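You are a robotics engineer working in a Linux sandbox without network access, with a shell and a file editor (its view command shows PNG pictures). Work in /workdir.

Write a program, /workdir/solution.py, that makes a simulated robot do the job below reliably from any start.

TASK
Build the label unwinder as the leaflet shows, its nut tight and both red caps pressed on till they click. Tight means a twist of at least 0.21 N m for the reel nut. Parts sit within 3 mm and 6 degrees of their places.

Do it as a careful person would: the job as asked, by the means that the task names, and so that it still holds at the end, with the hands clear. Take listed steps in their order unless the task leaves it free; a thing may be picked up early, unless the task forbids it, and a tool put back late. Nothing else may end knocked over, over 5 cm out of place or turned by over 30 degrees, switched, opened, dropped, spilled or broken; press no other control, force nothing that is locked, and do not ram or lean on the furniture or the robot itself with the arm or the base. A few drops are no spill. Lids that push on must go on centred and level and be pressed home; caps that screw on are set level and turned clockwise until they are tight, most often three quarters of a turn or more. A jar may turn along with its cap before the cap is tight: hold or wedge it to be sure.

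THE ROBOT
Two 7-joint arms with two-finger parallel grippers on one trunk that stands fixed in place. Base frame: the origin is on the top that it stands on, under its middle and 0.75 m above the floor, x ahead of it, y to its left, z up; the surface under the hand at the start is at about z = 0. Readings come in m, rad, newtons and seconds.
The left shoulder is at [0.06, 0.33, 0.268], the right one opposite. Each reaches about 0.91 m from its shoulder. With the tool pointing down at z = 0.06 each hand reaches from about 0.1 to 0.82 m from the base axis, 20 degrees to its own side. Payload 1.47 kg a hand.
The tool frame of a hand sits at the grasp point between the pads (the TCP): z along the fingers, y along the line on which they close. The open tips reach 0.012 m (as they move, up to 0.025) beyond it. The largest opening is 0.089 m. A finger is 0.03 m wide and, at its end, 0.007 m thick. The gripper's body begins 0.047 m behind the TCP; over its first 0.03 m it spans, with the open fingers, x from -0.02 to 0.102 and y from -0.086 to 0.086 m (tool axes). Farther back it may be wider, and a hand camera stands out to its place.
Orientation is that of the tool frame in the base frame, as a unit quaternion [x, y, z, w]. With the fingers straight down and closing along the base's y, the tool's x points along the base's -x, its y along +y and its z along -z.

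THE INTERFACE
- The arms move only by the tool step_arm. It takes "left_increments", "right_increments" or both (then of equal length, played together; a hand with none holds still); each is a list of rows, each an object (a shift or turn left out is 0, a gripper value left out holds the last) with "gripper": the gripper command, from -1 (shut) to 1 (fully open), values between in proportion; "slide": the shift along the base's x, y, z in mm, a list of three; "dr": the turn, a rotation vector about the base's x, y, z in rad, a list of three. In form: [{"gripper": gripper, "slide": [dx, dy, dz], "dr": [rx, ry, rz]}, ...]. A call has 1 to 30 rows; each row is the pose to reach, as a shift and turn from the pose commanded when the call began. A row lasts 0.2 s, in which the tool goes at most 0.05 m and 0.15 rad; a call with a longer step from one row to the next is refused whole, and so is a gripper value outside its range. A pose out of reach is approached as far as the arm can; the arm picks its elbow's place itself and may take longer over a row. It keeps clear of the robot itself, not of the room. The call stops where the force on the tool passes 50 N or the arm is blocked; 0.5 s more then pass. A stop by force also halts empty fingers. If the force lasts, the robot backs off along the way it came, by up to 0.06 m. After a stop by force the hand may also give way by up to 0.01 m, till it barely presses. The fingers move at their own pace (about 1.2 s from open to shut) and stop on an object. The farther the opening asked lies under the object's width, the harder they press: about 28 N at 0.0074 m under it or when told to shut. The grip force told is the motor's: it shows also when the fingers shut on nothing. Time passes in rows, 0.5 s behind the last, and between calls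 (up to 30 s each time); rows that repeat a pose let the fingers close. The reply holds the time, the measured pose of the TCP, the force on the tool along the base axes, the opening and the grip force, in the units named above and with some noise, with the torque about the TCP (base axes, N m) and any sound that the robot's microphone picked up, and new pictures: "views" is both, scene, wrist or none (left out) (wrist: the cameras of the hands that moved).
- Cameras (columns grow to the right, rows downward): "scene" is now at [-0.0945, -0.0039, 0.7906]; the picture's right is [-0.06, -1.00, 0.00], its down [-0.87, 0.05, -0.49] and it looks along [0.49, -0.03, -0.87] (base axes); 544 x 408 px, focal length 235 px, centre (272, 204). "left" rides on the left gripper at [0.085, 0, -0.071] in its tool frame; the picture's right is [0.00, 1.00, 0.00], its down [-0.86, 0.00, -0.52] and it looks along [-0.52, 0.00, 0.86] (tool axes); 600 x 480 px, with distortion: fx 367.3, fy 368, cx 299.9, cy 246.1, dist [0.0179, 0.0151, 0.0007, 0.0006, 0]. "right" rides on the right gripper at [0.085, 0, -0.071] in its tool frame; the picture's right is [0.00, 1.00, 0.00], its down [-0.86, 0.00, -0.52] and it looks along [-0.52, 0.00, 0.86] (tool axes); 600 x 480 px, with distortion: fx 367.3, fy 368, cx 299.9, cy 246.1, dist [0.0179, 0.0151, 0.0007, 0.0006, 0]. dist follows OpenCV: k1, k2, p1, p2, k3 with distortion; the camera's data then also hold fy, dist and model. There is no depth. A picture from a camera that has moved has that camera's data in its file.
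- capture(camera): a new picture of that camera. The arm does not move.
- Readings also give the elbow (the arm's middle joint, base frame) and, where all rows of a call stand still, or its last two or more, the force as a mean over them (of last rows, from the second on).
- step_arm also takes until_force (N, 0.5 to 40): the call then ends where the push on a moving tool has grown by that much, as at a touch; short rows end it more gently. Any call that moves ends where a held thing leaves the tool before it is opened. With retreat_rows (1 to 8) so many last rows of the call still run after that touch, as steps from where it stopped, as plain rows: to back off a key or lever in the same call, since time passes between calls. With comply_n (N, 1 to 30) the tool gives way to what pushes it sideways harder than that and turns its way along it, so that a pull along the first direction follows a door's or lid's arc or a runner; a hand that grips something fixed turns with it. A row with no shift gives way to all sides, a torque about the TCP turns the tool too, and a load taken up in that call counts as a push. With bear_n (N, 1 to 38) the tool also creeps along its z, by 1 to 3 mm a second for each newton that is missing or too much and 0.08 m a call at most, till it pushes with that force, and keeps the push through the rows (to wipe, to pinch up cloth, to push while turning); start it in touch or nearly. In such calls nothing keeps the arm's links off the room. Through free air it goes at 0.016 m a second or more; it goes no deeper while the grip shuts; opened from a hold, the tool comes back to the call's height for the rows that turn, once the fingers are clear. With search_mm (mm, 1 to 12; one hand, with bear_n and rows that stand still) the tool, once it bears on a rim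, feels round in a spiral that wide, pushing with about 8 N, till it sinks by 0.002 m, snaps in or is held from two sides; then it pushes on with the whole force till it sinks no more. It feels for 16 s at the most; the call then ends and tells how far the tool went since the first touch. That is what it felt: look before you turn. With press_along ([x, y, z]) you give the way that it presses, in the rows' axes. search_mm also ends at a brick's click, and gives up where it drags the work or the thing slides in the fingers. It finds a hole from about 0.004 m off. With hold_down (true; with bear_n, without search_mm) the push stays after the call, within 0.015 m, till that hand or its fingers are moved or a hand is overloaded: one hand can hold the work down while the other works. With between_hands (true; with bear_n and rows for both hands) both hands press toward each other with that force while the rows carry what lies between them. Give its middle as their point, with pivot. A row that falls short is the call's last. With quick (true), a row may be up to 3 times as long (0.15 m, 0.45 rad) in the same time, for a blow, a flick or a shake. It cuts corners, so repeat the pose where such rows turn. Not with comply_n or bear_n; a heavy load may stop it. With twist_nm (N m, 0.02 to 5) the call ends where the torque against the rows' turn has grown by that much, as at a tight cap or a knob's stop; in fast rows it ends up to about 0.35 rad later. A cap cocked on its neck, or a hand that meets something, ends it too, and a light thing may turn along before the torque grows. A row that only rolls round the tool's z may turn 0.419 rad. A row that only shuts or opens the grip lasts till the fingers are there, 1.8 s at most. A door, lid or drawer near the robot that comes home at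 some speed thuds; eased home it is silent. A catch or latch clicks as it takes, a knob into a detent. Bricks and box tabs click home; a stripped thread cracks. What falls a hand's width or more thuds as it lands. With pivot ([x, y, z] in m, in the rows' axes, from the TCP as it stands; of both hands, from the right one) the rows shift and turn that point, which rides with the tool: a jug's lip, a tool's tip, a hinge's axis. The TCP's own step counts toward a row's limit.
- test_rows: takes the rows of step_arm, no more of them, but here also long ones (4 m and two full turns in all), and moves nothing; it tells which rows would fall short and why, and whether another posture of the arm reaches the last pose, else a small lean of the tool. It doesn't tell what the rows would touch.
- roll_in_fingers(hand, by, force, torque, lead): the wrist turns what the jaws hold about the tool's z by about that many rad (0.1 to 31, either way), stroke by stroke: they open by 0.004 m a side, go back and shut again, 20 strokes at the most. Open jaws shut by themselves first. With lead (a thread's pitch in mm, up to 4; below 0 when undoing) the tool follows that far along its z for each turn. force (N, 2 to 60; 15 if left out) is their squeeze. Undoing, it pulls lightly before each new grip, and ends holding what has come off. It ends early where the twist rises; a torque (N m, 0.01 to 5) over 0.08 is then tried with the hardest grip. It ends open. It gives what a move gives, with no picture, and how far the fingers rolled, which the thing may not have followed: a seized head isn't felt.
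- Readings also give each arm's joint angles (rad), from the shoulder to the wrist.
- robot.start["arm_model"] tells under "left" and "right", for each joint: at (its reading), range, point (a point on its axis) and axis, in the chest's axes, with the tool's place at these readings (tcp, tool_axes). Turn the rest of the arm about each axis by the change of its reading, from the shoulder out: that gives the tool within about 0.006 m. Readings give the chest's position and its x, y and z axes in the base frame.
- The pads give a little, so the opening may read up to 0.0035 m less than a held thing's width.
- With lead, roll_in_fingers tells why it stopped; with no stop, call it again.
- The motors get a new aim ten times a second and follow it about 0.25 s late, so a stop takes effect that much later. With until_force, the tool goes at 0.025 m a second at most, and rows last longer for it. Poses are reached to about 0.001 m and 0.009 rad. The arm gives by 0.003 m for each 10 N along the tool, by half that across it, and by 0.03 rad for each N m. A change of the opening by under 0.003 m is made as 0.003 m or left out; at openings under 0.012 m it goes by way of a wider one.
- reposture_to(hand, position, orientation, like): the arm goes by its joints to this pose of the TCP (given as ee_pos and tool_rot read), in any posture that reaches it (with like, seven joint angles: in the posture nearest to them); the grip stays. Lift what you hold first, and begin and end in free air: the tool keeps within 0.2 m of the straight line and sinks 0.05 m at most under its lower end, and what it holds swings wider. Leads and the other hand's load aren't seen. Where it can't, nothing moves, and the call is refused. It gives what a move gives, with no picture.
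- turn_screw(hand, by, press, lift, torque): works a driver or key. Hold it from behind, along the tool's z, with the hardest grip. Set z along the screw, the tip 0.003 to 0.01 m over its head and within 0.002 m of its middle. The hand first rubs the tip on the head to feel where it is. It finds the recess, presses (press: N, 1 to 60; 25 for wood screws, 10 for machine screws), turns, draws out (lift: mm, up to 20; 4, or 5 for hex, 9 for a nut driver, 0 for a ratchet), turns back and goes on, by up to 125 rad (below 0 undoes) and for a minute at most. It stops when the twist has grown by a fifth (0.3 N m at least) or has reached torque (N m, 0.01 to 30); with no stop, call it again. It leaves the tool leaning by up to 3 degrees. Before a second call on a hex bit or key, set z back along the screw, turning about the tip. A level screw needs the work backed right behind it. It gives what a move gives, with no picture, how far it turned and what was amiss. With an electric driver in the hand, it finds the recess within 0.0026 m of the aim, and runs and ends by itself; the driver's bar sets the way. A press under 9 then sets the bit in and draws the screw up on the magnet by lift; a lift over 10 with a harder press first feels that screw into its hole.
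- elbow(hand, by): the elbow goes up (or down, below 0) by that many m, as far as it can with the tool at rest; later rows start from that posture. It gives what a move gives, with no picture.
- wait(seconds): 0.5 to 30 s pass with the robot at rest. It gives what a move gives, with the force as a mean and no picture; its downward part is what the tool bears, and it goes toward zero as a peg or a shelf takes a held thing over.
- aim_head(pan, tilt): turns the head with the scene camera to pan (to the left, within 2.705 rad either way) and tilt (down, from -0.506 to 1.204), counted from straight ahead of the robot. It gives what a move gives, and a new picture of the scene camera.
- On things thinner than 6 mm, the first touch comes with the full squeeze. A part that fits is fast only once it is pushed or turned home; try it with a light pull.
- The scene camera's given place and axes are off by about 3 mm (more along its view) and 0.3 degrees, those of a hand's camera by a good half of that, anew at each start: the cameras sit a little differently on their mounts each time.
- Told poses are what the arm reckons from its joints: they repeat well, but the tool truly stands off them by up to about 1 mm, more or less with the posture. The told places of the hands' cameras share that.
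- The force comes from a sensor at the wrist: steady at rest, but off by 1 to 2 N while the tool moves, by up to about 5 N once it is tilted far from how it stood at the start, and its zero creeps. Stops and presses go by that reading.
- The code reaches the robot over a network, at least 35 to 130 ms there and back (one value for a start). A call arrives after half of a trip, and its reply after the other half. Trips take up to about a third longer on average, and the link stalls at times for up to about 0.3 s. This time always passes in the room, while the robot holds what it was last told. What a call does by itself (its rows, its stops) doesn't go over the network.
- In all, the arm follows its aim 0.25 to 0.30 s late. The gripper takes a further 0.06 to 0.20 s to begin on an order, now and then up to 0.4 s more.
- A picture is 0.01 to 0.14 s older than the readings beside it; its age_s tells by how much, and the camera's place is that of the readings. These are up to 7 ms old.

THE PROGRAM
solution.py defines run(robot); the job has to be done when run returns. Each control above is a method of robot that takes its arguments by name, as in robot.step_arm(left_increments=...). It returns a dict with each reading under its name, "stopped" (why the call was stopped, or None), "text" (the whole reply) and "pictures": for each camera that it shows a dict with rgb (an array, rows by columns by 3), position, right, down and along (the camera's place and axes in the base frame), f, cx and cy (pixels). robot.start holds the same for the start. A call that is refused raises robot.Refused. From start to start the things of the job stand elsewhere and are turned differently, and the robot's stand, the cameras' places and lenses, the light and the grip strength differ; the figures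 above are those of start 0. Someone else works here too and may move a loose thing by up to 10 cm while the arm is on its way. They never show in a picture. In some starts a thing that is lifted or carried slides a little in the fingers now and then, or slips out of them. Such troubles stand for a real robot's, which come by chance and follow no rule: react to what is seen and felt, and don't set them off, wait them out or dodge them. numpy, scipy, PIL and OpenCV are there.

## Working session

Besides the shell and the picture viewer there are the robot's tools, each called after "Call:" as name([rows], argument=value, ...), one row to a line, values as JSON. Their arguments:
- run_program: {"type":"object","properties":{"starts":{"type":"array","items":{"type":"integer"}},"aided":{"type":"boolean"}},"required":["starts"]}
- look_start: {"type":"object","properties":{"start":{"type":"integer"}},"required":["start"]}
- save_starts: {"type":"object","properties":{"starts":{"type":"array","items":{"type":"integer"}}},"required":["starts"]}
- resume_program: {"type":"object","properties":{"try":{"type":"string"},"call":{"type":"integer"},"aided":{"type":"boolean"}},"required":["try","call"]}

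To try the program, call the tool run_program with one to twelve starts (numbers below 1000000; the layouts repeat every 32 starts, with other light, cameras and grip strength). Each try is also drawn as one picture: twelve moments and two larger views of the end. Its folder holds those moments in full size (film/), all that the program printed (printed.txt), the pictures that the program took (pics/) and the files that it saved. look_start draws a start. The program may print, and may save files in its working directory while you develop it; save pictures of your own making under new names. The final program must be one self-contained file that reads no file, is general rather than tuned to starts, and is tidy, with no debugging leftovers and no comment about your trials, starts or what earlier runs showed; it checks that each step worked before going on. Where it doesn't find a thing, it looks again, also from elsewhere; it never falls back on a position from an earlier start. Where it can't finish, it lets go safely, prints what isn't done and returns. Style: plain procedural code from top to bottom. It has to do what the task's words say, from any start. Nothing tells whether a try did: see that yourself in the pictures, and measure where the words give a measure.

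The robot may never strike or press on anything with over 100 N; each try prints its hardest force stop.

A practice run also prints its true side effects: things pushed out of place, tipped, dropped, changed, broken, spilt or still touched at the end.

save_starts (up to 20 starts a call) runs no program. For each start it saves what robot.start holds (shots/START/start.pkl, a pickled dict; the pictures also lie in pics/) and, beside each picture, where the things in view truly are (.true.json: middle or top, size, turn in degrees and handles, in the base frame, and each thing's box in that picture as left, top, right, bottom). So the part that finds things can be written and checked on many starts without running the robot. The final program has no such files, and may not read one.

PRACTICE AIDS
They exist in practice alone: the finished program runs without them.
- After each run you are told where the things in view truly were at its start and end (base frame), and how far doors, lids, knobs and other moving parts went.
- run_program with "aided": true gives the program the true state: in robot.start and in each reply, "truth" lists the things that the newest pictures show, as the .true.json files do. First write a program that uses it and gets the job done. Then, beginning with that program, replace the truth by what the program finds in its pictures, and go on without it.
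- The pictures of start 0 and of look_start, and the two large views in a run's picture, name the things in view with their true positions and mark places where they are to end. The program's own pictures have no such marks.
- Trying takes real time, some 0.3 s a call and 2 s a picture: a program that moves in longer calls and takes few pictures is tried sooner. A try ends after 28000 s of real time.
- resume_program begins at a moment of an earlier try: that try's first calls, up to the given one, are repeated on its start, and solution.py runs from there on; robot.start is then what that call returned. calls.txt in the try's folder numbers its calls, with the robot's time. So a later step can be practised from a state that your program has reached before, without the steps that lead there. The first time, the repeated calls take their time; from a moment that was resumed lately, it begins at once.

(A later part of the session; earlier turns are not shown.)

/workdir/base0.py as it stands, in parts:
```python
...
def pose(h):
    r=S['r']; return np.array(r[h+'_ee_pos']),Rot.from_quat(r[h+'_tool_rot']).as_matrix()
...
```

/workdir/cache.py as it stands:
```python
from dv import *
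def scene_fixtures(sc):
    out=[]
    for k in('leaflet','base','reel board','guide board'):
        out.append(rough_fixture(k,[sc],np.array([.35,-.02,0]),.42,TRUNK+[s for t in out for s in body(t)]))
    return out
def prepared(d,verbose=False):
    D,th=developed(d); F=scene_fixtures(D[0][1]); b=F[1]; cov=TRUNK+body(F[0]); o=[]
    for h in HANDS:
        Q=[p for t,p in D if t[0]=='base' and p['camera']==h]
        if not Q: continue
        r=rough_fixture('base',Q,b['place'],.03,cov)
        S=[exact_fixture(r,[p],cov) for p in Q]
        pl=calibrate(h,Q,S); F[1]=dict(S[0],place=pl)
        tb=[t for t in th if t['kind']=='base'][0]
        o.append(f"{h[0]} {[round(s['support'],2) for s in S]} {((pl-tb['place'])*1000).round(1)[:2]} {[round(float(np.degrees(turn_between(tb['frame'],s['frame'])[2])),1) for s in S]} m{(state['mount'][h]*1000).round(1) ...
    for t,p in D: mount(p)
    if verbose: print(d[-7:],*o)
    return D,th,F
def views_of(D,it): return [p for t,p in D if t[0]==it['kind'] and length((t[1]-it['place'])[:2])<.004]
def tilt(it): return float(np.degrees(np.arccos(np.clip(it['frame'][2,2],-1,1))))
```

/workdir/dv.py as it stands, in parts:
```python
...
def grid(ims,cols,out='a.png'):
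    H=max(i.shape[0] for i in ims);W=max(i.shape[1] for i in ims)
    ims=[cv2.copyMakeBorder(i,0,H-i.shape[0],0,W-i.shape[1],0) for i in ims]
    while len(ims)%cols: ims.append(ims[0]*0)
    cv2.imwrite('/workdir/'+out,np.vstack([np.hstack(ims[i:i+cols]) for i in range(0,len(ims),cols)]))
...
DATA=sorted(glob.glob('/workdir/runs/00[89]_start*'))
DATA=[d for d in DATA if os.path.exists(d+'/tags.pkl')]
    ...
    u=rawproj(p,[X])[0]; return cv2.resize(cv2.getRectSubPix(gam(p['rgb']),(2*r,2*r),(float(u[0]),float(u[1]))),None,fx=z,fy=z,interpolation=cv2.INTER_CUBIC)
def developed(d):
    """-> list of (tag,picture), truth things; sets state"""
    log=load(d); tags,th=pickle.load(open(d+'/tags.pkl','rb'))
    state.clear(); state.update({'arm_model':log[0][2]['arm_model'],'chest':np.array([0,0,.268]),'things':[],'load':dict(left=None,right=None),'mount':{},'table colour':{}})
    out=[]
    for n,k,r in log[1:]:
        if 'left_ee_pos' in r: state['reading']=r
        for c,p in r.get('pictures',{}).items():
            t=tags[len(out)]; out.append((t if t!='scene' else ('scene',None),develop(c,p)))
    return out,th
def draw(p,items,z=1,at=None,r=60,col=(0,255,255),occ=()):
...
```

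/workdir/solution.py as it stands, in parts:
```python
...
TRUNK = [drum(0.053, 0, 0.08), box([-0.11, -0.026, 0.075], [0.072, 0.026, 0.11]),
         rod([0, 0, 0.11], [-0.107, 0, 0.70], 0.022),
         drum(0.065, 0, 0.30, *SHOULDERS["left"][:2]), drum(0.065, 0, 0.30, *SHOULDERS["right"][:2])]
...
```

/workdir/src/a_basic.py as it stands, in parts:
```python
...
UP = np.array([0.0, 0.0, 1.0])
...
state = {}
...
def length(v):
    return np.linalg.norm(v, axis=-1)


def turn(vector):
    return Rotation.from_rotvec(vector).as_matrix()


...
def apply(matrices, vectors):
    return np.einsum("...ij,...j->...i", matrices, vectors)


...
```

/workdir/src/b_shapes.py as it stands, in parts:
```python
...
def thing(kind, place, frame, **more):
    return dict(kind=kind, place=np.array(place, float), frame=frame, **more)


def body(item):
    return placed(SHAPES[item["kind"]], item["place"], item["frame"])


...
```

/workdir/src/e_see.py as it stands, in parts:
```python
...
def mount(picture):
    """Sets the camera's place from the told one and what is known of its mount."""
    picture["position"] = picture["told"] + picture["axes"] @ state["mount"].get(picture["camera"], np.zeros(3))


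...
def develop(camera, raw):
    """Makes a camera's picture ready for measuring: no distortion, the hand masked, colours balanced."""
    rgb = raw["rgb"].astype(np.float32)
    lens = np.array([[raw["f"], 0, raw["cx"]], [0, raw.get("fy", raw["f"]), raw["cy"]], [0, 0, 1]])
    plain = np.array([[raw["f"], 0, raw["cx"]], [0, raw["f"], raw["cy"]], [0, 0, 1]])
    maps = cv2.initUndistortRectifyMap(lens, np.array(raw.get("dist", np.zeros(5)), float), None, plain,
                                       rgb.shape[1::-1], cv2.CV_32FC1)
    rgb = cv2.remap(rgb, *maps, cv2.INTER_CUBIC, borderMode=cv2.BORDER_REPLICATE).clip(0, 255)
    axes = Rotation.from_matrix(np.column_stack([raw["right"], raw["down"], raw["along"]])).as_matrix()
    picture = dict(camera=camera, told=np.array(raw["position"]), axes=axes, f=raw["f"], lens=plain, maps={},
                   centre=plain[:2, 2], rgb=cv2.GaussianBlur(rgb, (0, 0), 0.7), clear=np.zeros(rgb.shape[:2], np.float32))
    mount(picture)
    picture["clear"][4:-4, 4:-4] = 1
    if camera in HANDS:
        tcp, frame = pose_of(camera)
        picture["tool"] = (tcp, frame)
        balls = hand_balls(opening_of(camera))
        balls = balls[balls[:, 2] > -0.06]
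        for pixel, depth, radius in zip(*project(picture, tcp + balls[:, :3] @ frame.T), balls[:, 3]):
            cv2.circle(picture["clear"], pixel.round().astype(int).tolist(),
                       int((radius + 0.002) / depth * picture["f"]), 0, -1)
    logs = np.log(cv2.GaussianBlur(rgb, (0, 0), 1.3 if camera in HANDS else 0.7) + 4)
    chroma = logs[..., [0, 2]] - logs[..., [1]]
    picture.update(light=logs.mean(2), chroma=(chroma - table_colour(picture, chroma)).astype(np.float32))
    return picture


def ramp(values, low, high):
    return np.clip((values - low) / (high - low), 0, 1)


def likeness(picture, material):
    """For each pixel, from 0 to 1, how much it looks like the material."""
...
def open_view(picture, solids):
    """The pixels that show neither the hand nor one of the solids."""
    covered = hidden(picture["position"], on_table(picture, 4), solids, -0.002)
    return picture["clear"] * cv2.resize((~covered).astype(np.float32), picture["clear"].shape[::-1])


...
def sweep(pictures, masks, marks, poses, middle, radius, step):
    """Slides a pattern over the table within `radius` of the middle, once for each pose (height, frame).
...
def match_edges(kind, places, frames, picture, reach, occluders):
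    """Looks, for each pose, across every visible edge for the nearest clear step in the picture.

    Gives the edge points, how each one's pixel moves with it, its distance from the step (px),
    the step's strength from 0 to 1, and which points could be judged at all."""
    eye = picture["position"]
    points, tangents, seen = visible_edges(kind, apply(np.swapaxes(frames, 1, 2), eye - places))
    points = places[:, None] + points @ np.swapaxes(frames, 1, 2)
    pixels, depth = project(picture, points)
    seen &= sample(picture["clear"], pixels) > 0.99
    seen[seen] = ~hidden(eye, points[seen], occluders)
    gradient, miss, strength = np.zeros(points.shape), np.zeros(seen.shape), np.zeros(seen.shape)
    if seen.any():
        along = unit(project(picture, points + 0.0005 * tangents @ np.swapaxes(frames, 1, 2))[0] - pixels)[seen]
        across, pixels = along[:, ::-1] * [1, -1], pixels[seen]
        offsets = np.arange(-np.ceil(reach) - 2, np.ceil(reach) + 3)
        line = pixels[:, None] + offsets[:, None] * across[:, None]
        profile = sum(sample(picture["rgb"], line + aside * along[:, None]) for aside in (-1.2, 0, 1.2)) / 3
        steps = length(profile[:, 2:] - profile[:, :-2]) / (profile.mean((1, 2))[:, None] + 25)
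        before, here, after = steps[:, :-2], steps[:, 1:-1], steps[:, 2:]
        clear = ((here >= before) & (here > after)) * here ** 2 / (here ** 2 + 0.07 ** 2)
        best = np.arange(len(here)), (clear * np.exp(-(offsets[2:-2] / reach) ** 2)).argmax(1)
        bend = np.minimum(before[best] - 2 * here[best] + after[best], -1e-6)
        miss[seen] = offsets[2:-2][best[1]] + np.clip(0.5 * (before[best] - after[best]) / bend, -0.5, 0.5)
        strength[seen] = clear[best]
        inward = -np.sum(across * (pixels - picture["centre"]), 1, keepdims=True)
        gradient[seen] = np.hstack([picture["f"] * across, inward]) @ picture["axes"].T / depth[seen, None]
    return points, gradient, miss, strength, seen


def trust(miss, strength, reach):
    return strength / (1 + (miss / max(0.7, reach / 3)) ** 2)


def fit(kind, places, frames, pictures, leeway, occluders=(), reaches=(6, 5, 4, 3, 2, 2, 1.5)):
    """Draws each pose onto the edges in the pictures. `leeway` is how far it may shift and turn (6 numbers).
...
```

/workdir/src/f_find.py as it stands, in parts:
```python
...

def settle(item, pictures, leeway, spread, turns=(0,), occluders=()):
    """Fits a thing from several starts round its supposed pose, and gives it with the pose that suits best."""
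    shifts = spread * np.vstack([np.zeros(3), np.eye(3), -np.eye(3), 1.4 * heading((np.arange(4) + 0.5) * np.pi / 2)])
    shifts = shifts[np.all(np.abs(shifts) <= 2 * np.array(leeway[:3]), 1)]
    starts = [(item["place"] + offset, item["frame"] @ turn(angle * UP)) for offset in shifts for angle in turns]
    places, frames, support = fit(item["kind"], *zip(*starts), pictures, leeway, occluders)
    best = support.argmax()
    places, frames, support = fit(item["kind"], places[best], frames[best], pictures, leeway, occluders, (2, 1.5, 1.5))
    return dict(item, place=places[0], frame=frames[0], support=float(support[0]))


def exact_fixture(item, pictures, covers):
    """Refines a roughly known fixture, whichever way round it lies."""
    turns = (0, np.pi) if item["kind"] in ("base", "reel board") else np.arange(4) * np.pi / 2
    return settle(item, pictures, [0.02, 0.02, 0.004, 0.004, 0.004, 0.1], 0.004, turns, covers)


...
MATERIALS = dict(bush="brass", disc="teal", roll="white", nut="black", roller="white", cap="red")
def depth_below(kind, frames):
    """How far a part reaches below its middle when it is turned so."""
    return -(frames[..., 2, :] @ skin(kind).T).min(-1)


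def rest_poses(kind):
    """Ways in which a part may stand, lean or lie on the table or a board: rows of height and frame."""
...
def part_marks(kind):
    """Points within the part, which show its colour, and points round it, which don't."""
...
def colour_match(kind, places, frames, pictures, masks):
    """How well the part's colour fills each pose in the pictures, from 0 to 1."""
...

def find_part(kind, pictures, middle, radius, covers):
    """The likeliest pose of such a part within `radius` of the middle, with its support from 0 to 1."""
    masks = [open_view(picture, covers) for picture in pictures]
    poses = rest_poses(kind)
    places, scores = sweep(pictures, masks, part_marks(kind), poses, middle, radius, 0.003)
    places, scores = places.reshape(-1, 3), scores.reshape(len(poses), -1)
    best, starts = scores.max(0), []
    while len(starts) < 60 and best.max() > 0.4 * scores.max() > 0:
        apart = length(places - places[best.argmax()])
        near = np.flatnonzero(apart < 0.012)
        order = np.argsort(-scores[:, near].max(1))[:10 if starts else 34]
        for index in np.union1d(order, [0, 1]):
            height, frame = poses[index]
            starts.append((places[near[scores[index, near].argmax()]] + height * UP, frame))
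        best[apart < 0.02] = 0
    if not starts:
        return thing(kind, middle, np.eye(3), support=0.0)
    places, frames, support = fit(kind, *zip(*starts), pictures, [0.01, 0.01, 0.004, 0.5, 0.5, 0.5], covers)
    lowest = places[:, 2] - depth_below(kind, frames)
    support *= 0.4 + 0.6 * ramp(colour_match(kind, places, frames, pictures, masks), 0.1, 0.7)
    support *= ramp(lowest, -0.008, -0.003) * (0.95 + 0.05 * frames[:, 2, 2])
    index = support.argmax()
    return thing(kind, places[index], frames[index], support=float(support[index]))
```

View /workdir/a.png

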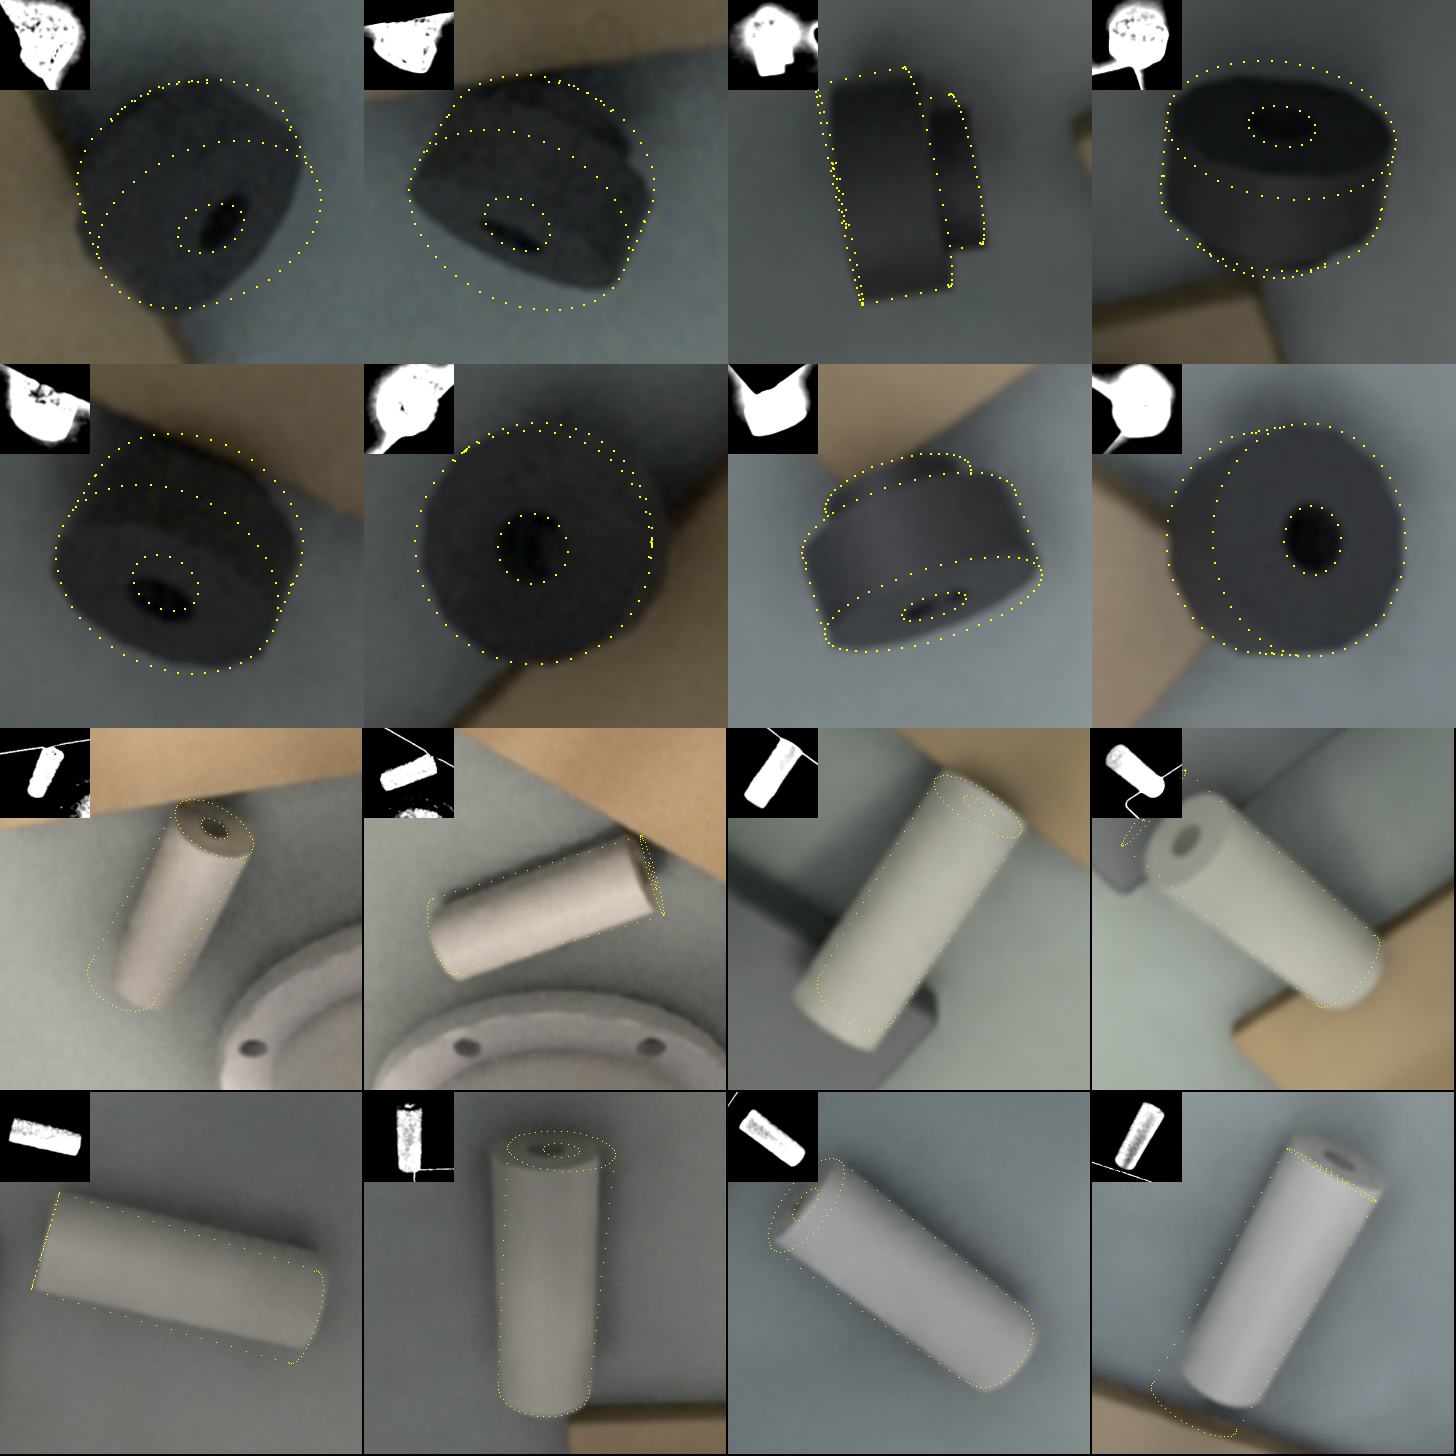

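```bash
cd /workdir && python3 - <<'E'
s=open('src/e_see.py').read()
def rep(a,b):
    global s
    assert a in s,a
    s=s.replace(a,b)
rep('''        offsets = np.arange(-np.ceil(reach) - 2, np.ceil(reach) + 3)
''','''        pace = max(1, reach / 5)
        offsets = pace * np.arange(-np.ceil(reach / pace) - 2, np.ceil(reach / pace) + 3)
''')
rep("here ** 2 / (here ** 2 + 0.07 ** 2)","here ** 2 / (here ** 2 + (0.07 * pace ** 2) ** 2)")
rep("offsets[2:-2][best[1]] + np.clip(","offsets[2:-2][best[1]] + pace * np.clip(")
s=s[:s.index('def trust(')]+'''def fit(kind, places, frames, pictures, leeway, occluders=(), reaches=(12, 9, 7, 5, 4, 3, 2, 1.5)):
    """Draws each pose onto the edges in the pictures. `leeway` is how far it may shift and turn (6 numbers).

    Each picture may be off by a little of its own. Gives the new places and frames and, from 0 to 1,
    how well the pictures bear out each pose."""
    places, first = np.reshape(places, (-1, 3)), np.reshape(frames, (-1, 3, 3))
    stiffness = 3 / np.square(list(leeway) + [0.0005] * 3 * len(pictures))
    change = np.zeros((len(places), len(stiffness)))
    for reach in reaches:
        frames = turn(change[:, 3:6]) @ first
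        normal, pull = np.tile(np.diag(stiffness), (len(places), 1, 1)), -stiffness * change
        found, tried = 0, 8
        for i, picture in enumerate(pictures):
            own = slice(6 + 3 * i, 9 + 3 * i)
            middles = places + change[:, :3] + change[:, own]
            points, gradient, miss, strength, seen = match_edges(kind, middles, frames, picture, reach, occluders)
            rows = np.zeros(seen.shape + stiffness.shape)
            rows[..., :3] = rows[..., own] = gradient
            rows[..., 3:6] = np.cross(points - middles[:, None], gradient)
            weighted = np.swapaxes(rows * (strength / (1 + (miss / max(0.7, reach / 2)) ** 2))[..., None], 1, 2)
            normal += weighted @ rows
            pull += apply(weighted, miss)
            found, tried = found + np.sum(strength * np.exp(-(miss / 1.2) ** 2), 1), tried + seen.sum(1)
        change += np.linalg.solve(normal, pull[..., None])[..., 0]
    return places + change[:, :3], turn(change[:, 3:6]) @ first, found / tried


def scatter(places, frames, spread, count):
    """Each pose followed by others that are shifted and turned from it, by up to `spread` (6 numbers)."""
    noise = np.random.default_rng(0).uniform(-1, 1, (count, 6)) * spread
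    noise[0] = 0
    places, frames = np.reshape(places, (-1, 1, 3)), np.reshape(frames, (-1, 1, 3, 3))
    return (places + noise[:, :3]).reshape(-1, 3), (turn(noise[:, 3:]) @ frames).reshape(-1, 3, 3)


def settle(item, pictures, leeway, spread, occluders=(), turns=(0,)):
    """Fits a thing from many starts round its supposed pose, and gives it with the pose that suits best."""
    starts = scatter([item["place"]] * len(turns), item["frame"] @ turn(np.outer(turns, UP)), spread, 12)
    places, frames, support = fit(item["kind"], *starts, pictures, leeway, occluders, (7, 5, 4, 3, 2, 1.5))
    best = support.argmax()
    places, frames, support = fit(item["kind"], places[best], frames[best], pictures, leeway, occluders, (2, 1.5, 1.5))
    return dict(item, place=places[0], frame=frames[0], support=float(support[0]))
'''
open('src/e_see.py','w').write(s)
s=open('src/f_find.py').read()
rep(s[s.index('def settle('):s.index('def exact_fixture')],'')
rep("return settle(item, pictures, [0.02, 0.02, 0.004, 0.004, 0.004, 0.1], 0.004, turns, covers)",
    "return settle(item, pictures, [0.02, 0.02, 0.004, 0.004, 0.004, 0.1], [0.005, 0.005, 0.003, 0, 0, 0.02], covers, turns)")
rep(s[s.index('    places, frames, support = fit(kind, *zip(*starts)'):],'''    places, frames = zip(*starts)
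    for spread, reaches in ((0, (12, 9, 7, 5, 3, 2)), (1, (9, 7, 5, 4, 3, 2, 1.5)), (0.4, (4, 3, 2, 1.5, 1.5))):
        if spread:
            places, frames = scatter(places[:4], frames[:4], spread * np.repeat([0.004, 0.3], 3), int(4 + 6 * spread))
        places, frames, support = fit(kind, places, frames, pictures, [0.01, 0.01, 0.004, 0.5, 0.5, 0.5], covers, reaches)
        support *= 0.4 + 0.6 * ramp(colour_match(kind, places, frames, pictures, masks), 0.1, 0.7)
        support *= ramp(places[:, 2] - depth_below(kind, frames), -0.008, -0.003) * (0.97 + 0.03 * frames[:, 2, 2])
        order = np.argsort(-support)
        places, frames = places[order], frames[order]
    return thing(kind, places[0], frames[0], support=float(support.max()))
''')
open('src/f_find.py','w').write(s)
E
export OMP_NUM_THREADS=1 OPENBLAS_NUM_THREADS=1; python3 t5.py 0 1 2 3 4 5 6 > o1.txt 2>&1 & python3 t5.py 7 8 9 10 11 12 > o2.txt 2>&1; wait; cat o1.txt o2.txt
```

```text
_start0 disc 0.83/1mm/0+0 0.81/1mm/0+0 (0.33) | roll 0.63/1mm/0+2 (0.85) | bush 0.84/1mm/22+1 (0.34) | cap 0.90/1mm/0+1 0.88/1mm/0+0 (0.36) | roller 0.81/1mm/0+0 0.65/3mm/90-4! (0.32) | nut 0.90/1mm/0+1 (0.49) 12
    close disc 0.79/1mm/0+0 disc 0.82/1mm/0+0 roll 0.82/1mm/0+1 bush 0.85/0mm/22+1 roller 0.80/1mm/0+0 roller 0.82/1mm/90-0 nut 0.88/1mm/0+1 cap 0.85/1mm/0+1 cap 0.83/2mm/0+0 8
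start26 cap 0.83/1mm/0+1 0.79/2mm/87+6 (0.33) | roller 0.84/0mm/0+0 0.71/7mm/90-4! (0.26) | nut 0.57/340mm/47+23! (0.48) 5
    close disc 0.78/1mm/0+0 disc 0.74/1mm/0+0 roll 0.83/2mm/0+0 bush 0.84/1mm/0+1 roller 0.80/1mm/0+0 roller 0.85/2mm/90-0 nut 0.75/1mm/47+1 cap 0.75/2mm/87+1 cap 0.79/2mm/0+0 7
start48 disc 0.83/1mm/0+0 0.78/2mm/0+0 (0.33) | roll 0.65/2mm/0+1 (0.50) | bush 0.87/1mm/0+1 (0.35) | cap 0.91/3mm/0+1! 0.57/2mm/90+2 (0.45) | roller 0.85/3mm/0+0 0.77/3mm/0+0 (0.24) | nut 0.89/2mm/0+1 (0.39) 12
    close disc 0.83/1mm/0+0 disc 0.85/1mm/0+0 roll 0.85/2mm/0+1 bush 0.85/1mm/0+0 roller 0.79/2mm/0+0 roller 0.80/1mm/0+0 nut 0.87/1mm/0+0 cap 0.70/2mm/90-2 cap 0.90/2mm/0+0 8
start68 disc 0.85/1mm/0+0 0.82/0mm/0+0 (0.34) | roll 0.62/2mm/0+3 (0.57) | bush 0.85/1mm/24+0 (0.34) | cap 0.89/1mm/0+0 0.83/1mm/0+1 (0.37) | roller 0.81/0mm/0+0 0.80/1mm/0+0 (0.41) | nut 0.47/4mm/47-39! (0.43) 12
    close disc 0.81/0mm/0+0 disc 0.84/0mm/0+0 roll 0.79/0mm/0+1 bush 0.88/0mm/24-0 roller 0.83/1mm/0+0 roller 0.86/0mm/0+0 nut 0.75/1mm/47+0 cap 0.84/0mm/0+0 cap 0.89/0mm/0+0 8
start69 disc 0.84/1mm/0+0 0.82/1mm/0+0 (0.34) | roll 0.63/1mm/0+1 (0.68) | bush 0.88/0mm/0+0 (0.35) | cap 0.88/1mm/0+1 0.87/1mm/0+0 (0.35) | roller 0.76/0mm/0+0 0.75/0mm/0+0 (0.30) | nut 0.54/3mm/90-54! (0.52) 13
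    close disc 0.80/1mm/0+0 disc 0.80/1mm/0+0 roll 0.84/1mm/0+0 bush 0.85/0mm/0+0 roller 0.81/1mm/0+0 roller 0.80/1mm/0+0 nut 0.74/1mm/90-0 cap 0.87/0mm/0+0 cap 0.88/1mm/0+0 8
start75 disc 0.82/2mm/0+0 0.78/1mm/0+0 (0.31) | roll 0.68/2mm/14-3 (0.71) | bush 0.84/1mm/0+0 (0.34) | cap 0.90/1mm/0+1 0.85/1mm/0+0 (0.36) | roller 0.85/1mm/0+0 0.84/1mm/0+0 (0.38) | nut 0.79/1mm/32-0 (0.55) 12
    close disc 0.77/1mm/0+0 disc 0.77/1mm/0+0 roll 0.82/1mm/14-1 bush 0.85/1mm/0+0 roller 0.77/1mm/0+0 roller 0.84/0mm/0+0 nut 0.71/0mm/32-0 cap 0.85/0mm/0+0 cap 0.83/1mm/0+0 9
start76 disc 0.82/3mm/0+0 0.81/2mm/0+0 (0.33) | roll 0.74/2mm/0+1 (0.31) | bush 0.86/2mm/0+1 (0.34) | cap 0.89/1mm/0+0 0.84/3mm/90+1! (0.36) | roller 0.76/1mm/90-0 0.60/1mm/90-1 (0.69) | nut 0.83/0mm/0+1 (0.41) 13
    close disc 0.77/2mm/0+0 disc 0.79/2mm/0+0 roll 0.85/2mm/0+1 bush 0.87/1mm/0+0 roller 0.85/1mm/90-0 roller 0.71/1mm/90-0 nut 0.88/0mm/0+1 cap 0.86/1mm/0+0 cap 0.72/1mm/90-0 9
start84 disc 0.77/1mm/0+0 0.73/1mm/0+0 (0.31) | roll 0.64/1mm/0+2 (0.41) | bush 0.79/0mm/0+1 (0.32) | cap 0.83/1mm/0+2 0.83/0mm/0+1 (0.43) | roller 0.73/3mm/80-9! 0.73/1mm/0+0 (0.37) | nut 0.74/0mm/0+1 (0.51) 13
    close disc 0.72/0mm/0+0 disc 0.72/1mm/0+0 roll 0.72/1mm/0+1 bush 0.84/1mm/0+1 roller 0.64/1mm/0+0 roller 0.78/1mm/80-1 nut 0.81/0mm/0+1 cap 0.80/0mm/0+1 cap 0.82/0mm/0+0 8
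start85 disc 0.82/1mm/0+0 0.82/1mm/0+0 (0.33) | roll 0.62/1mm/0+2 (0.69) | bush 0.81/3mm/23+0! (0.32) | cap 0.89/1mm/0+1 0.85/1mm/0+0 (0.35) | roller 0.81/1mm/0+0 0.81/1mm/0+0 (0.52) | nut 0.87/1mm/10+1 (0.36) 12
    close disc 0.83/0mm/0+0 disc 0.79/1mm/0+0 roll 0.85/0mm/0+1 bush 0.82/1mm/23+0 roller 0.78/1mm/0+0 roller 0.82/0mm/0+0 nut 0.86/1mm/10+0 cap 0.87/1mm/0+0 cap 0.85/1mm/0+0 8
start86 disc 0.86/1mm/0+0 0.86/1mm/0+0 (0.35) | roll 0.64/2mm/0+2 (0.42) | bush 0.90/2mm/0+0 (0.41) | cap 0.87/0mm/0+1 0.74/1mm/0+5 (0.39) | roller 0.76/1mm/69-2 0.72/0mm/0+0 (0.42) | nut 0.82/1mm/0+1 (0.54) 13
    close disc 0.82/1mm/0+0 disc 0.80/0mm/0+0 roll 0.85/0mm/0+1 bush 0.89/1mm/0+0 roller 0.81/0mm/0+0 roller 0.82/1mm/69+0 nut 0.85/0mm/0+1 cap 0.85/0mm/0+0 cap 0.83/1mm/0+1 8
start89 disc 0.84/1mm/0+0 0.84/1mm/0+0 (0.33) | roll 0.64/1mm/0+2 (0.68) | bush 0.80/1mm/31+1 (0.32) | cap 0.87/0mm/0+2 0.67/1mm/88+4 (0.35) | roller 0.80/1mm/90-0 0.76/0mm/0+0 (0.47) | nut 0.88/1mm/0+0 (0.62) 13
    close disc 0.79/0mm/0+0 disc 0.79/0mm/0+0 roll 0.84/1mm/0+1 bush 0.82/0mm/31+0 roller 0.75/1mm/90-1 roller 0.84/0mm/0+0 nut 0.87/1mm/0+0 cap 0.66/1mm/88+5 cap 0.86/1mm/0+0 8
start92 disc 0.83/0mm/0+0 0.83/0mm/0+0 (0.33) | roll 0.64/1mm/0+2 (0.50) | bush 0.89/1mm/0+0 (0.37) | cap 0.82/2mm/90+0 0.71/1mm/0+0 (0.33) | roller 0.82/1mm/0+0 0.74/1mm/90-1 (0.47) | nut 0.90/1mm/0+0 (0.64) 12
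    close disc 0.81/0mm/0+0 disc 0.79/0mm/0+0 roll 0.84/1mm/0+0 bush 0.87/1mm/0+0 roller 0.69/1mm/90-0 roller 0.84/1mm/0+0 nut 0.81/1mm/0+0 cap 0.81/1mm/0+1 cap 0.74/1mm/90+0 8
start95 disc 0.85/1mm/8+0 0.80/1mm/0+0 (0.34) | roll 0.65/1mm/0+1 (0.59) | bush 0.86/1mm/0+1 (0.34) | cap 0.86/1mm/0+1 0.85/1mm/0+1 (0.34) | roller 0.80/1mm/0+0 0.66/1mm/90-0 (0.43) | nut 0.58/349mm/47-1! (0.81) 12
    close disc 0.84/1mm/8-0 disc 0.79/1mm/0+0 roll 0.84/0mm/0+0 bush 0.85/0mm/0+0 roller 0.81/1mm/0+0 roller 0.66/1mm/90-0 nut 0.79/0mm/47+0 cap 0.87/1mm/0+0 cap 0.83/1mm/0+1 8
```

```bash
cd /workdir && python3 - <<'E'
s=open('src/e_see.py').read()
def rep(a,b):
    global s
    assert a in s,a
    s=s.replace(a,b)
rep("found, tried = 0, 8","found = tried = 0")
rep("turn(change[:, 3:6]) @ first, found / tried","turn(change[:, 3:6]) @ first, found / np.maximum(tried, enough * seen.shape[1])")
rep("reaches=(12, 9, 7, 5, 4, 3, 2, 1.5)):","reaches=(7, 5, 4, 3, 2, 1.5), enough=0.2):")
rep("how well the pictures bear out each pose.","how well the pictures bear out each pose; that takes at least the share `enough` of its edges in view.")
rep(", occluders, (7, 5, 4, 3, 2, 1.5))",", occluders)")
open('src/e_see.py','w').write(s)
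s=open('src/f_find.py').read()
rep("len(starts) < 60 and","len(starts) < 85 and")
rep("[:10 if starts else 34]","[:8 if starts else 30]")
rep("covers, reaches)","covers, reaches, 0.6)")
open('src/f_find.py','w').write(s)
E
cat > t6.py <<'E'
from cache import *
ims=[]
for i in [1,3,12]:
    D,th,F=prepared(DATA[i]); P=[p for t,p in D if t[0]=='guide board']; found=[]
    for n in range(2):
        cov=TRUNK+[x for u in F[:2]+found for x in body(u)]
        it=find_part('nut',P,F[3]['place'],.19,cov); found.append(it); print(it['support'],it['place'],tilt(it))
    for p in P: ims.append(draw(p,found))
    ims.append(cv2.cvtColor((likeness(p,'black')*(.3+.7*open_view(p,cov))*255).astype('u1'),cv2.COLOR_GRAY2BGR))
grid(ims,3)
E
python3 t6.py
```

```text
0.5960367157606791 [ 0.6665 -0.1354  0.022 ] 70.17991942412277
0.49483010087876295 [ 0.3911 -0.3313  0.0077] 18.935762111776516
0.492573721296848 [ 0.3115 -0.1354  0.0107] 7.797586027378493
0.44209267069990665 [ 0.2225 -0.1118  0.0123] 55.976351835707035
0.4825818222765333 [ 0.3547 -0.3339  0.0077] 15.501413766716555
0.4169367522817613 [ 0.6627 -0.5038  0.0242] 91.02668433661484
```

View /workdir/a.png

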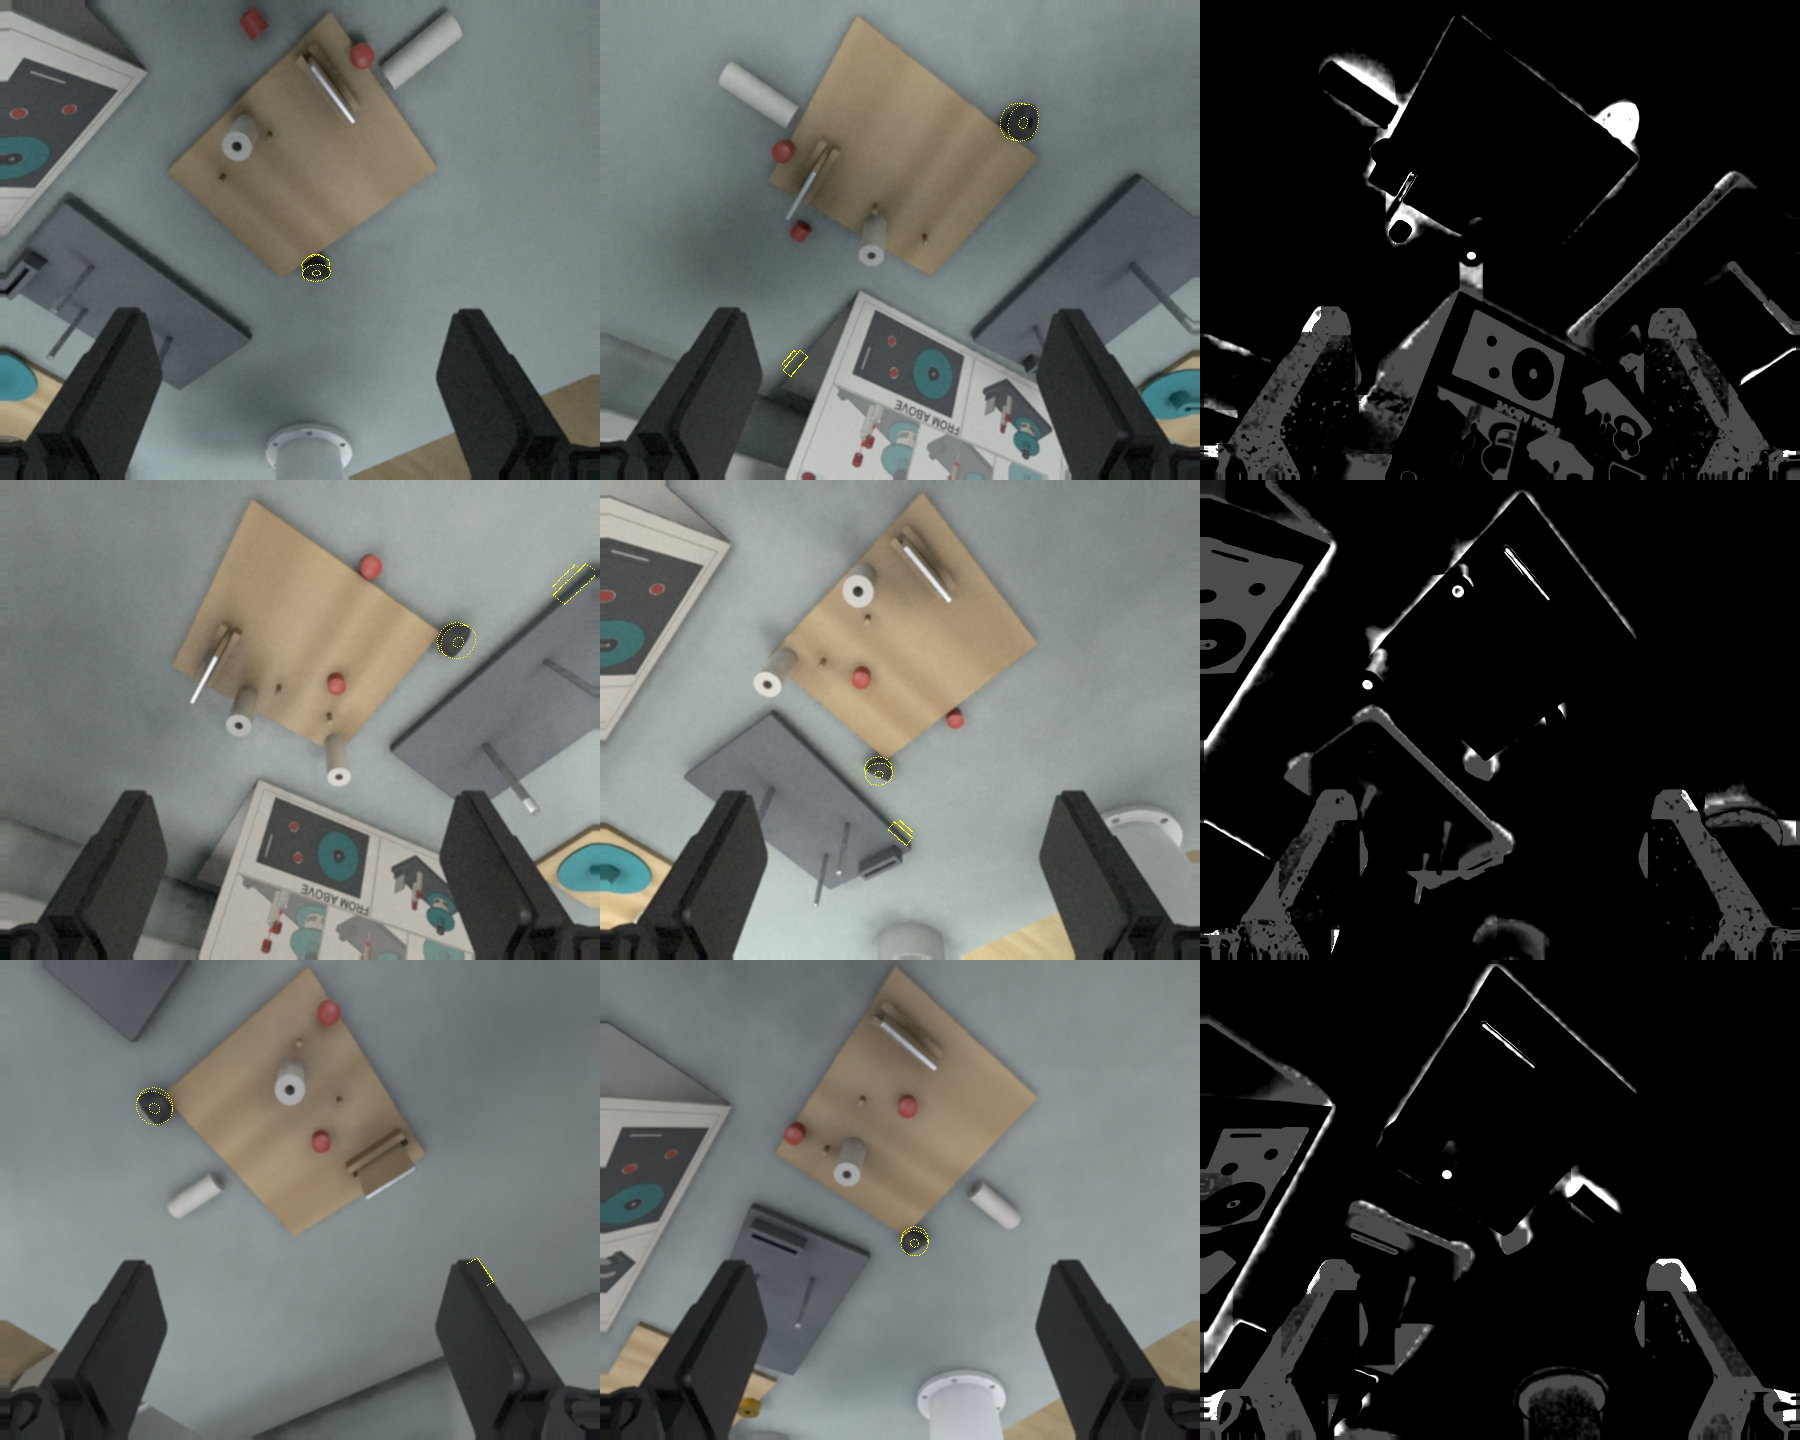

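```bash
cd /workdir && python3 - <<'E'
s=open('src/f_find.py').read()
def rep(a,b):
    global s
    assert a in s,a
    s=s.replace(a,b)
s=s[:s.index('def find_part')]+'''def best_pose(kind, places, frames, pictures, masks, covers):
    """Fits a part from all these starts, then again from round the best of them."""
    for spread, reaches in ((0, (12, 9, 7, 5, 3, 2)), (1, (9, 7, 5, 4, 3, 2, 1.5)), (0.4, (4, 3, 2, 1.5, 1.5))):
        if spread:
            places, frames = scatter(places[:4], frames[:4], spread * np.repeat([0.004, 0.3], 3), int(4 + 6 * spread))
        places, frames, support = fit(kind, places, frames, pictures, [0.01, 0.01, 0.004, 0.5, 0.5, 0.5],
                                      covers, reaches, enough=0.6)
        support *= 0.4 + 0.6 * ramp(colour_match(kind, places, frames, pictures, masks), 0.1, 0.7)
        support *= ramp(places[:, 2] - depth_below(kind, frames), -0.008, -0.003) * (0.97 + 0.03 * frames[:, 2, 2])
        order = np.argsort(-support)
        places, frames = places[order], frames[order]
    return thing(kind, places[0], frames[0], support=float(support.max()))


def find_part(kind, pictures, middle, radius, covers):
    """The likeliest pose of such a part within `radius` of the middle, with its support from 0 to 1."""
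    masks = [open_view(picture, covers) for picture in pictures]
    poses = rest_poses(kind)
    heights, frames = map(np.array, zip(*poses))
    places, scores = sweep(pictures, masks, part_marks(kind), poses, middle, radius, 0.003)
    places, scores = places.reshape(-1, 3), scores.reshape(len(poses), -1)
    promise, best = scores.max(0), thing(kind, middle, np.eye(3), support=0.0)
    for _ in range(6):
        if best["support"] > 0.7 or promise.max() < max(0.12, 0.4 * scores.max()):
            break
        apart = length(places - places[promise.argmax()])
        near = np.flatnonzero(apart < 0.012)
        marks = scores[:, near].max(1)
        chosen = np.arange(0, len(poses), 2) + marks.reshape(-1, 2).argmax(1)
        chosen = np.union1d(chosen[marks[chosen] > marks.max() - 0.3], [0, 1])
        starts = places[near[scores[chosen][:, near].argmax(1)]] + heights[chosen, None] * UP
        best = max(best, best_pose(kind, starts, frames[chosen], pictures, masks, covers), key=lambda t: t["support"])
        promise[apart < 0.02] = 0
    return best
'''
open('src/f_find.py','w').write(s)
s=open('src/e_see.py').read()
rep("(radius + 0.002) / depth","(radius + 0.003) / depth")
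open('src/e_see.py','w').write(s)
s=open('cache.py').read()
rep("    for t,p in D: mount(p)\n","    M=state['mount']; D,th=developed(d,M)\n")
open('cache.py','w').write(s)
s=open('dv.py').read()
rep("def developed(d):","def developed(d,M=None):"); rep("'mount':{},","'mount':M or {},")
open('dv.py','w').write(s)
E
export OMP_NUM_THREADS=1 OPENBLAS_NUM_THREADS=1; python3 t5.py 0 1 2 3 4 5 6 > o1.txt 2>&1 & python3 t5.py 7 8 9 10 11 12 > o2.txt 2>&1; wait; cat o1.txt o2.txt | sed -E 's/\/[0-3]mm\/[0-9]+[+-][0-4]( |$)/ /g'
```

```text
_start0 disc 0.83 0.85 (0.34) | roll 0.69/248mm/0+85! (0.64) | bush 0.87 (0.35) | cap 0.92 0.94 (0.38) | roller 0.84 0.83 (0.46) | nut 0.93 (0.50) 38
    close disc 0.80 disc 0.84 roll 0.84 bush 0.89 roller 0.83 roller 0.84 nut 0.92 cap 0.89 cap 0.87 8
start26 cap 0.87 0.83/2mm/87+6 (0.35) | roller 0.87 0.73/7mm/90-4! (0.27) | nut 0.71 (0.65) 14
    close disc 0.79 disc 0.75 roll 0.85 bush 0.88 roller 0.82 roller 0.88 nut 0.77 cap 0.79 cap 0.83 6
start48 disc 0.79 0.85 (0.36) | roll 0.66 (0.34) | bush 0.90 (0.36) | cap 0.95/3mm/0+1! 0.68 (0.47) | roller 0.88 0.80 (0.40) | nut 0.93 (0.46) 36
    close disc 0.85 disc 0.87 roll 0.87 bush 0.88 roller 0.81 roller 0.83 nut 0.91 cap 0.73 cap 0.94 8
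start68 disc 0.85 0.87 (0.35) | roll 0.63 (0.74) | bush 0.88 (0.35) | cap 0.93 0.86 (0.39) | roller 0.83 0.84 (0.67) | nut 0.67 (0.46) 38
    close disc 0.83 disc 0.86 roll 0.81 bush 0.92 roller 0.86 roller 0.89 nut 0.78 cap 0.87 cap 0.94 7
start69 disc 0.86 0.84 (0.35) | roll 0.64 (0.70) | bush 0.91 (0.36) | cap 0.91 0.92 (0.37) | roller 0.77 0.78 (0.47) | nut 0.64 (0.59) 38
    close disc 0.82 disc 0.82 roll 0.86 bush 0.89 roller 0.84 roller 0.82 nut 0.76 cap 0.91 cap 0.92 8
start75 disc 0.80 0.83 (0.33) | roll 0.70 (0.76) | bush 0.88 (0.38) | cap 0.94 0.90 (0.37) | roller 0.87 0.87 (0.59) | nut 0.81 (0.56) 24
    close disc 0.79 disc 0.79 roll 0.84 bush 0.89 roller 0.80 roller 0.86 nut 0.74 cap 0.89 cap 0.87 7
start76 disc 0.83 0.83 (0.33) | roll 0.76 (0.31) | bush 0.89 (0.35) | cap 0.88/3mm/90+1! 0.93 (0.37) | roller 0.79 0.74/248mm/90-28! (0.63) | nut 0.87 (0.71) 31
    close disc 0.78 disc 0.80 roll 0.86 bush 0.90 roller 0.88 roller 0.73 nut 0.91 cap 0.90 cap 0.75 7
start84 disc 0.75 0.79 (0.31) | roll 0.65 (0.75) | bush 0.82 (0.33) | cap 0.87 0.87 (0.46) | roller 0.76/3mm/80-9! 0.76 (0.38) | nut 0.77 (0.52) 33
    close disc 0.74 disc 0.74 roll 0.73 bush 0.87 roller 0.66 roller 0.82 nut 0.85 cap 0.83 cap 0.86 9
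start85 disc 0.84 0.84 (0.34) | roll 0.72/213mm/0+65! (0.63) | bush 0.87/3mm/23+0! (0.35) | cap 0.93 0.89 (0.37) | roller 0.84 0.83 (0.63) | nut 0.91 (0.45) 39
    close disc 0.85 disc 0.81 roll 0.87 bush 0.85 roller 0.81 roller 0.85 nut 0.90 cap 0.91 cap 0.89 8
start86 disc 0.88 0.88 (0.36) | roll 0.65 (0.75) | bush 0.94 (0.42) | cap 0.91 0.78/1mm/0+5 (0.45) | roller 0.74 0.79 (0.45) | nut 0.85 (0.56) 33
    close disc 0.84 disc 0.82 roll 0.86 bush 0.93 roller 0.84 roller 0.85 nut 0.89 cap 0.89 cap 0.87 8
start89 disc 0.86 0.86 (0.34) | roll 0.72/237mm/0+72! (0.75) | bush 0.83 (0.33) | cap 0.91 0.70 (0.36) | roller 0.82 0.78 (0.77) | nut 0.92 (0.68) 29
    close disc 0.80 disc 0.81 roll 0.86 bush 0.85 roller 0.78 roller 0.87 nut 0.91 cap 0.70/1mm/88+5 cap 0.90 8
start92 disc 0.85 0.85 (0.34) | roll 0.69/219mm/0+73! (0.74) | bush 0.93 (0.38) | cap 0.86 0.74 (0.34) | roller 0.85 0.77 (0.49) | nut 0.94 (0.65) 36
    close disc 0.83 disc 0.81 roll 0.86 bush 0.91 roller 0.72 roller 0.86 nut 0.84 cap 0.85 cap 0.77 8
start95 disc 0.81 0.88 (0.35) | roll 0.78/242mm/0+70! (0.75) | bush 0.89 (0.36) | cap 0.90 0.90 (0.36) | roller 0.83 0.69 (0.67) | nut 0.70 (0.60) 38
    close disc 0.86 disc 0.81 roll 0.86 bush 0.89 roller 0.84 roller 0.68 nut 0.82 cap 0.91 cap 0.87 9
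```

```bash
cd /workdir && cat > t6.py <<'E'
from cache import *
ims=[]
for i,k,b,n in [(0,'roll',2,1),(10,'roll',2,1),(6,'roller',3,2),(10,'nut',3,2)]:
    D,th,F=prepared(DATA[i]); P=[p for t,p in D if t[0]==F[b]['kind']]; found=[]
    for n in range(n):
        cov=TRUNK+[x for u in F[:2]+found for x in body(u)]
        it=find_part(k,P,F[b]['place'],.19,cov); found.append(it); print(it['support'],it['place'],tilt(it))
    for p in P: ims.append(draw(p,found,occ=TRUNK+body(F[0])+body(F[1])))
    ims.append(cv2.cvtColor((likeness(p,MATERIALS[k])*(.3+.7*open_view(p,cov))*255).astype('u1'),cv2.COLOR_GRAY2BGR))
grid([cv2.resize(i,None,fx=.8,fy=.8,interpolation=cv2.INTER_AREA) for i in ims],3)
E
python3 t6.py
```

```text
0.6877683632197359 [0.5146 0.1467 0.0287] 84.72236564874856
0.7173531339000964 [0.3478 0.0722 0.0407] 72.3884968626363
0.7919255974139865 [ 0.2571 -0.4043  0.0093] 90.16395222066951
0.7380920991740598 [ 0.4094 -0.2102  0.0276] 61.69735509796596
0.9153648520993588 [ 0.4789 -0.4013  0.0164] 0.27223223845134065
0.6774213234201066 [ 0.4377 -0.2391  0.0212] 127.52809719992311
```

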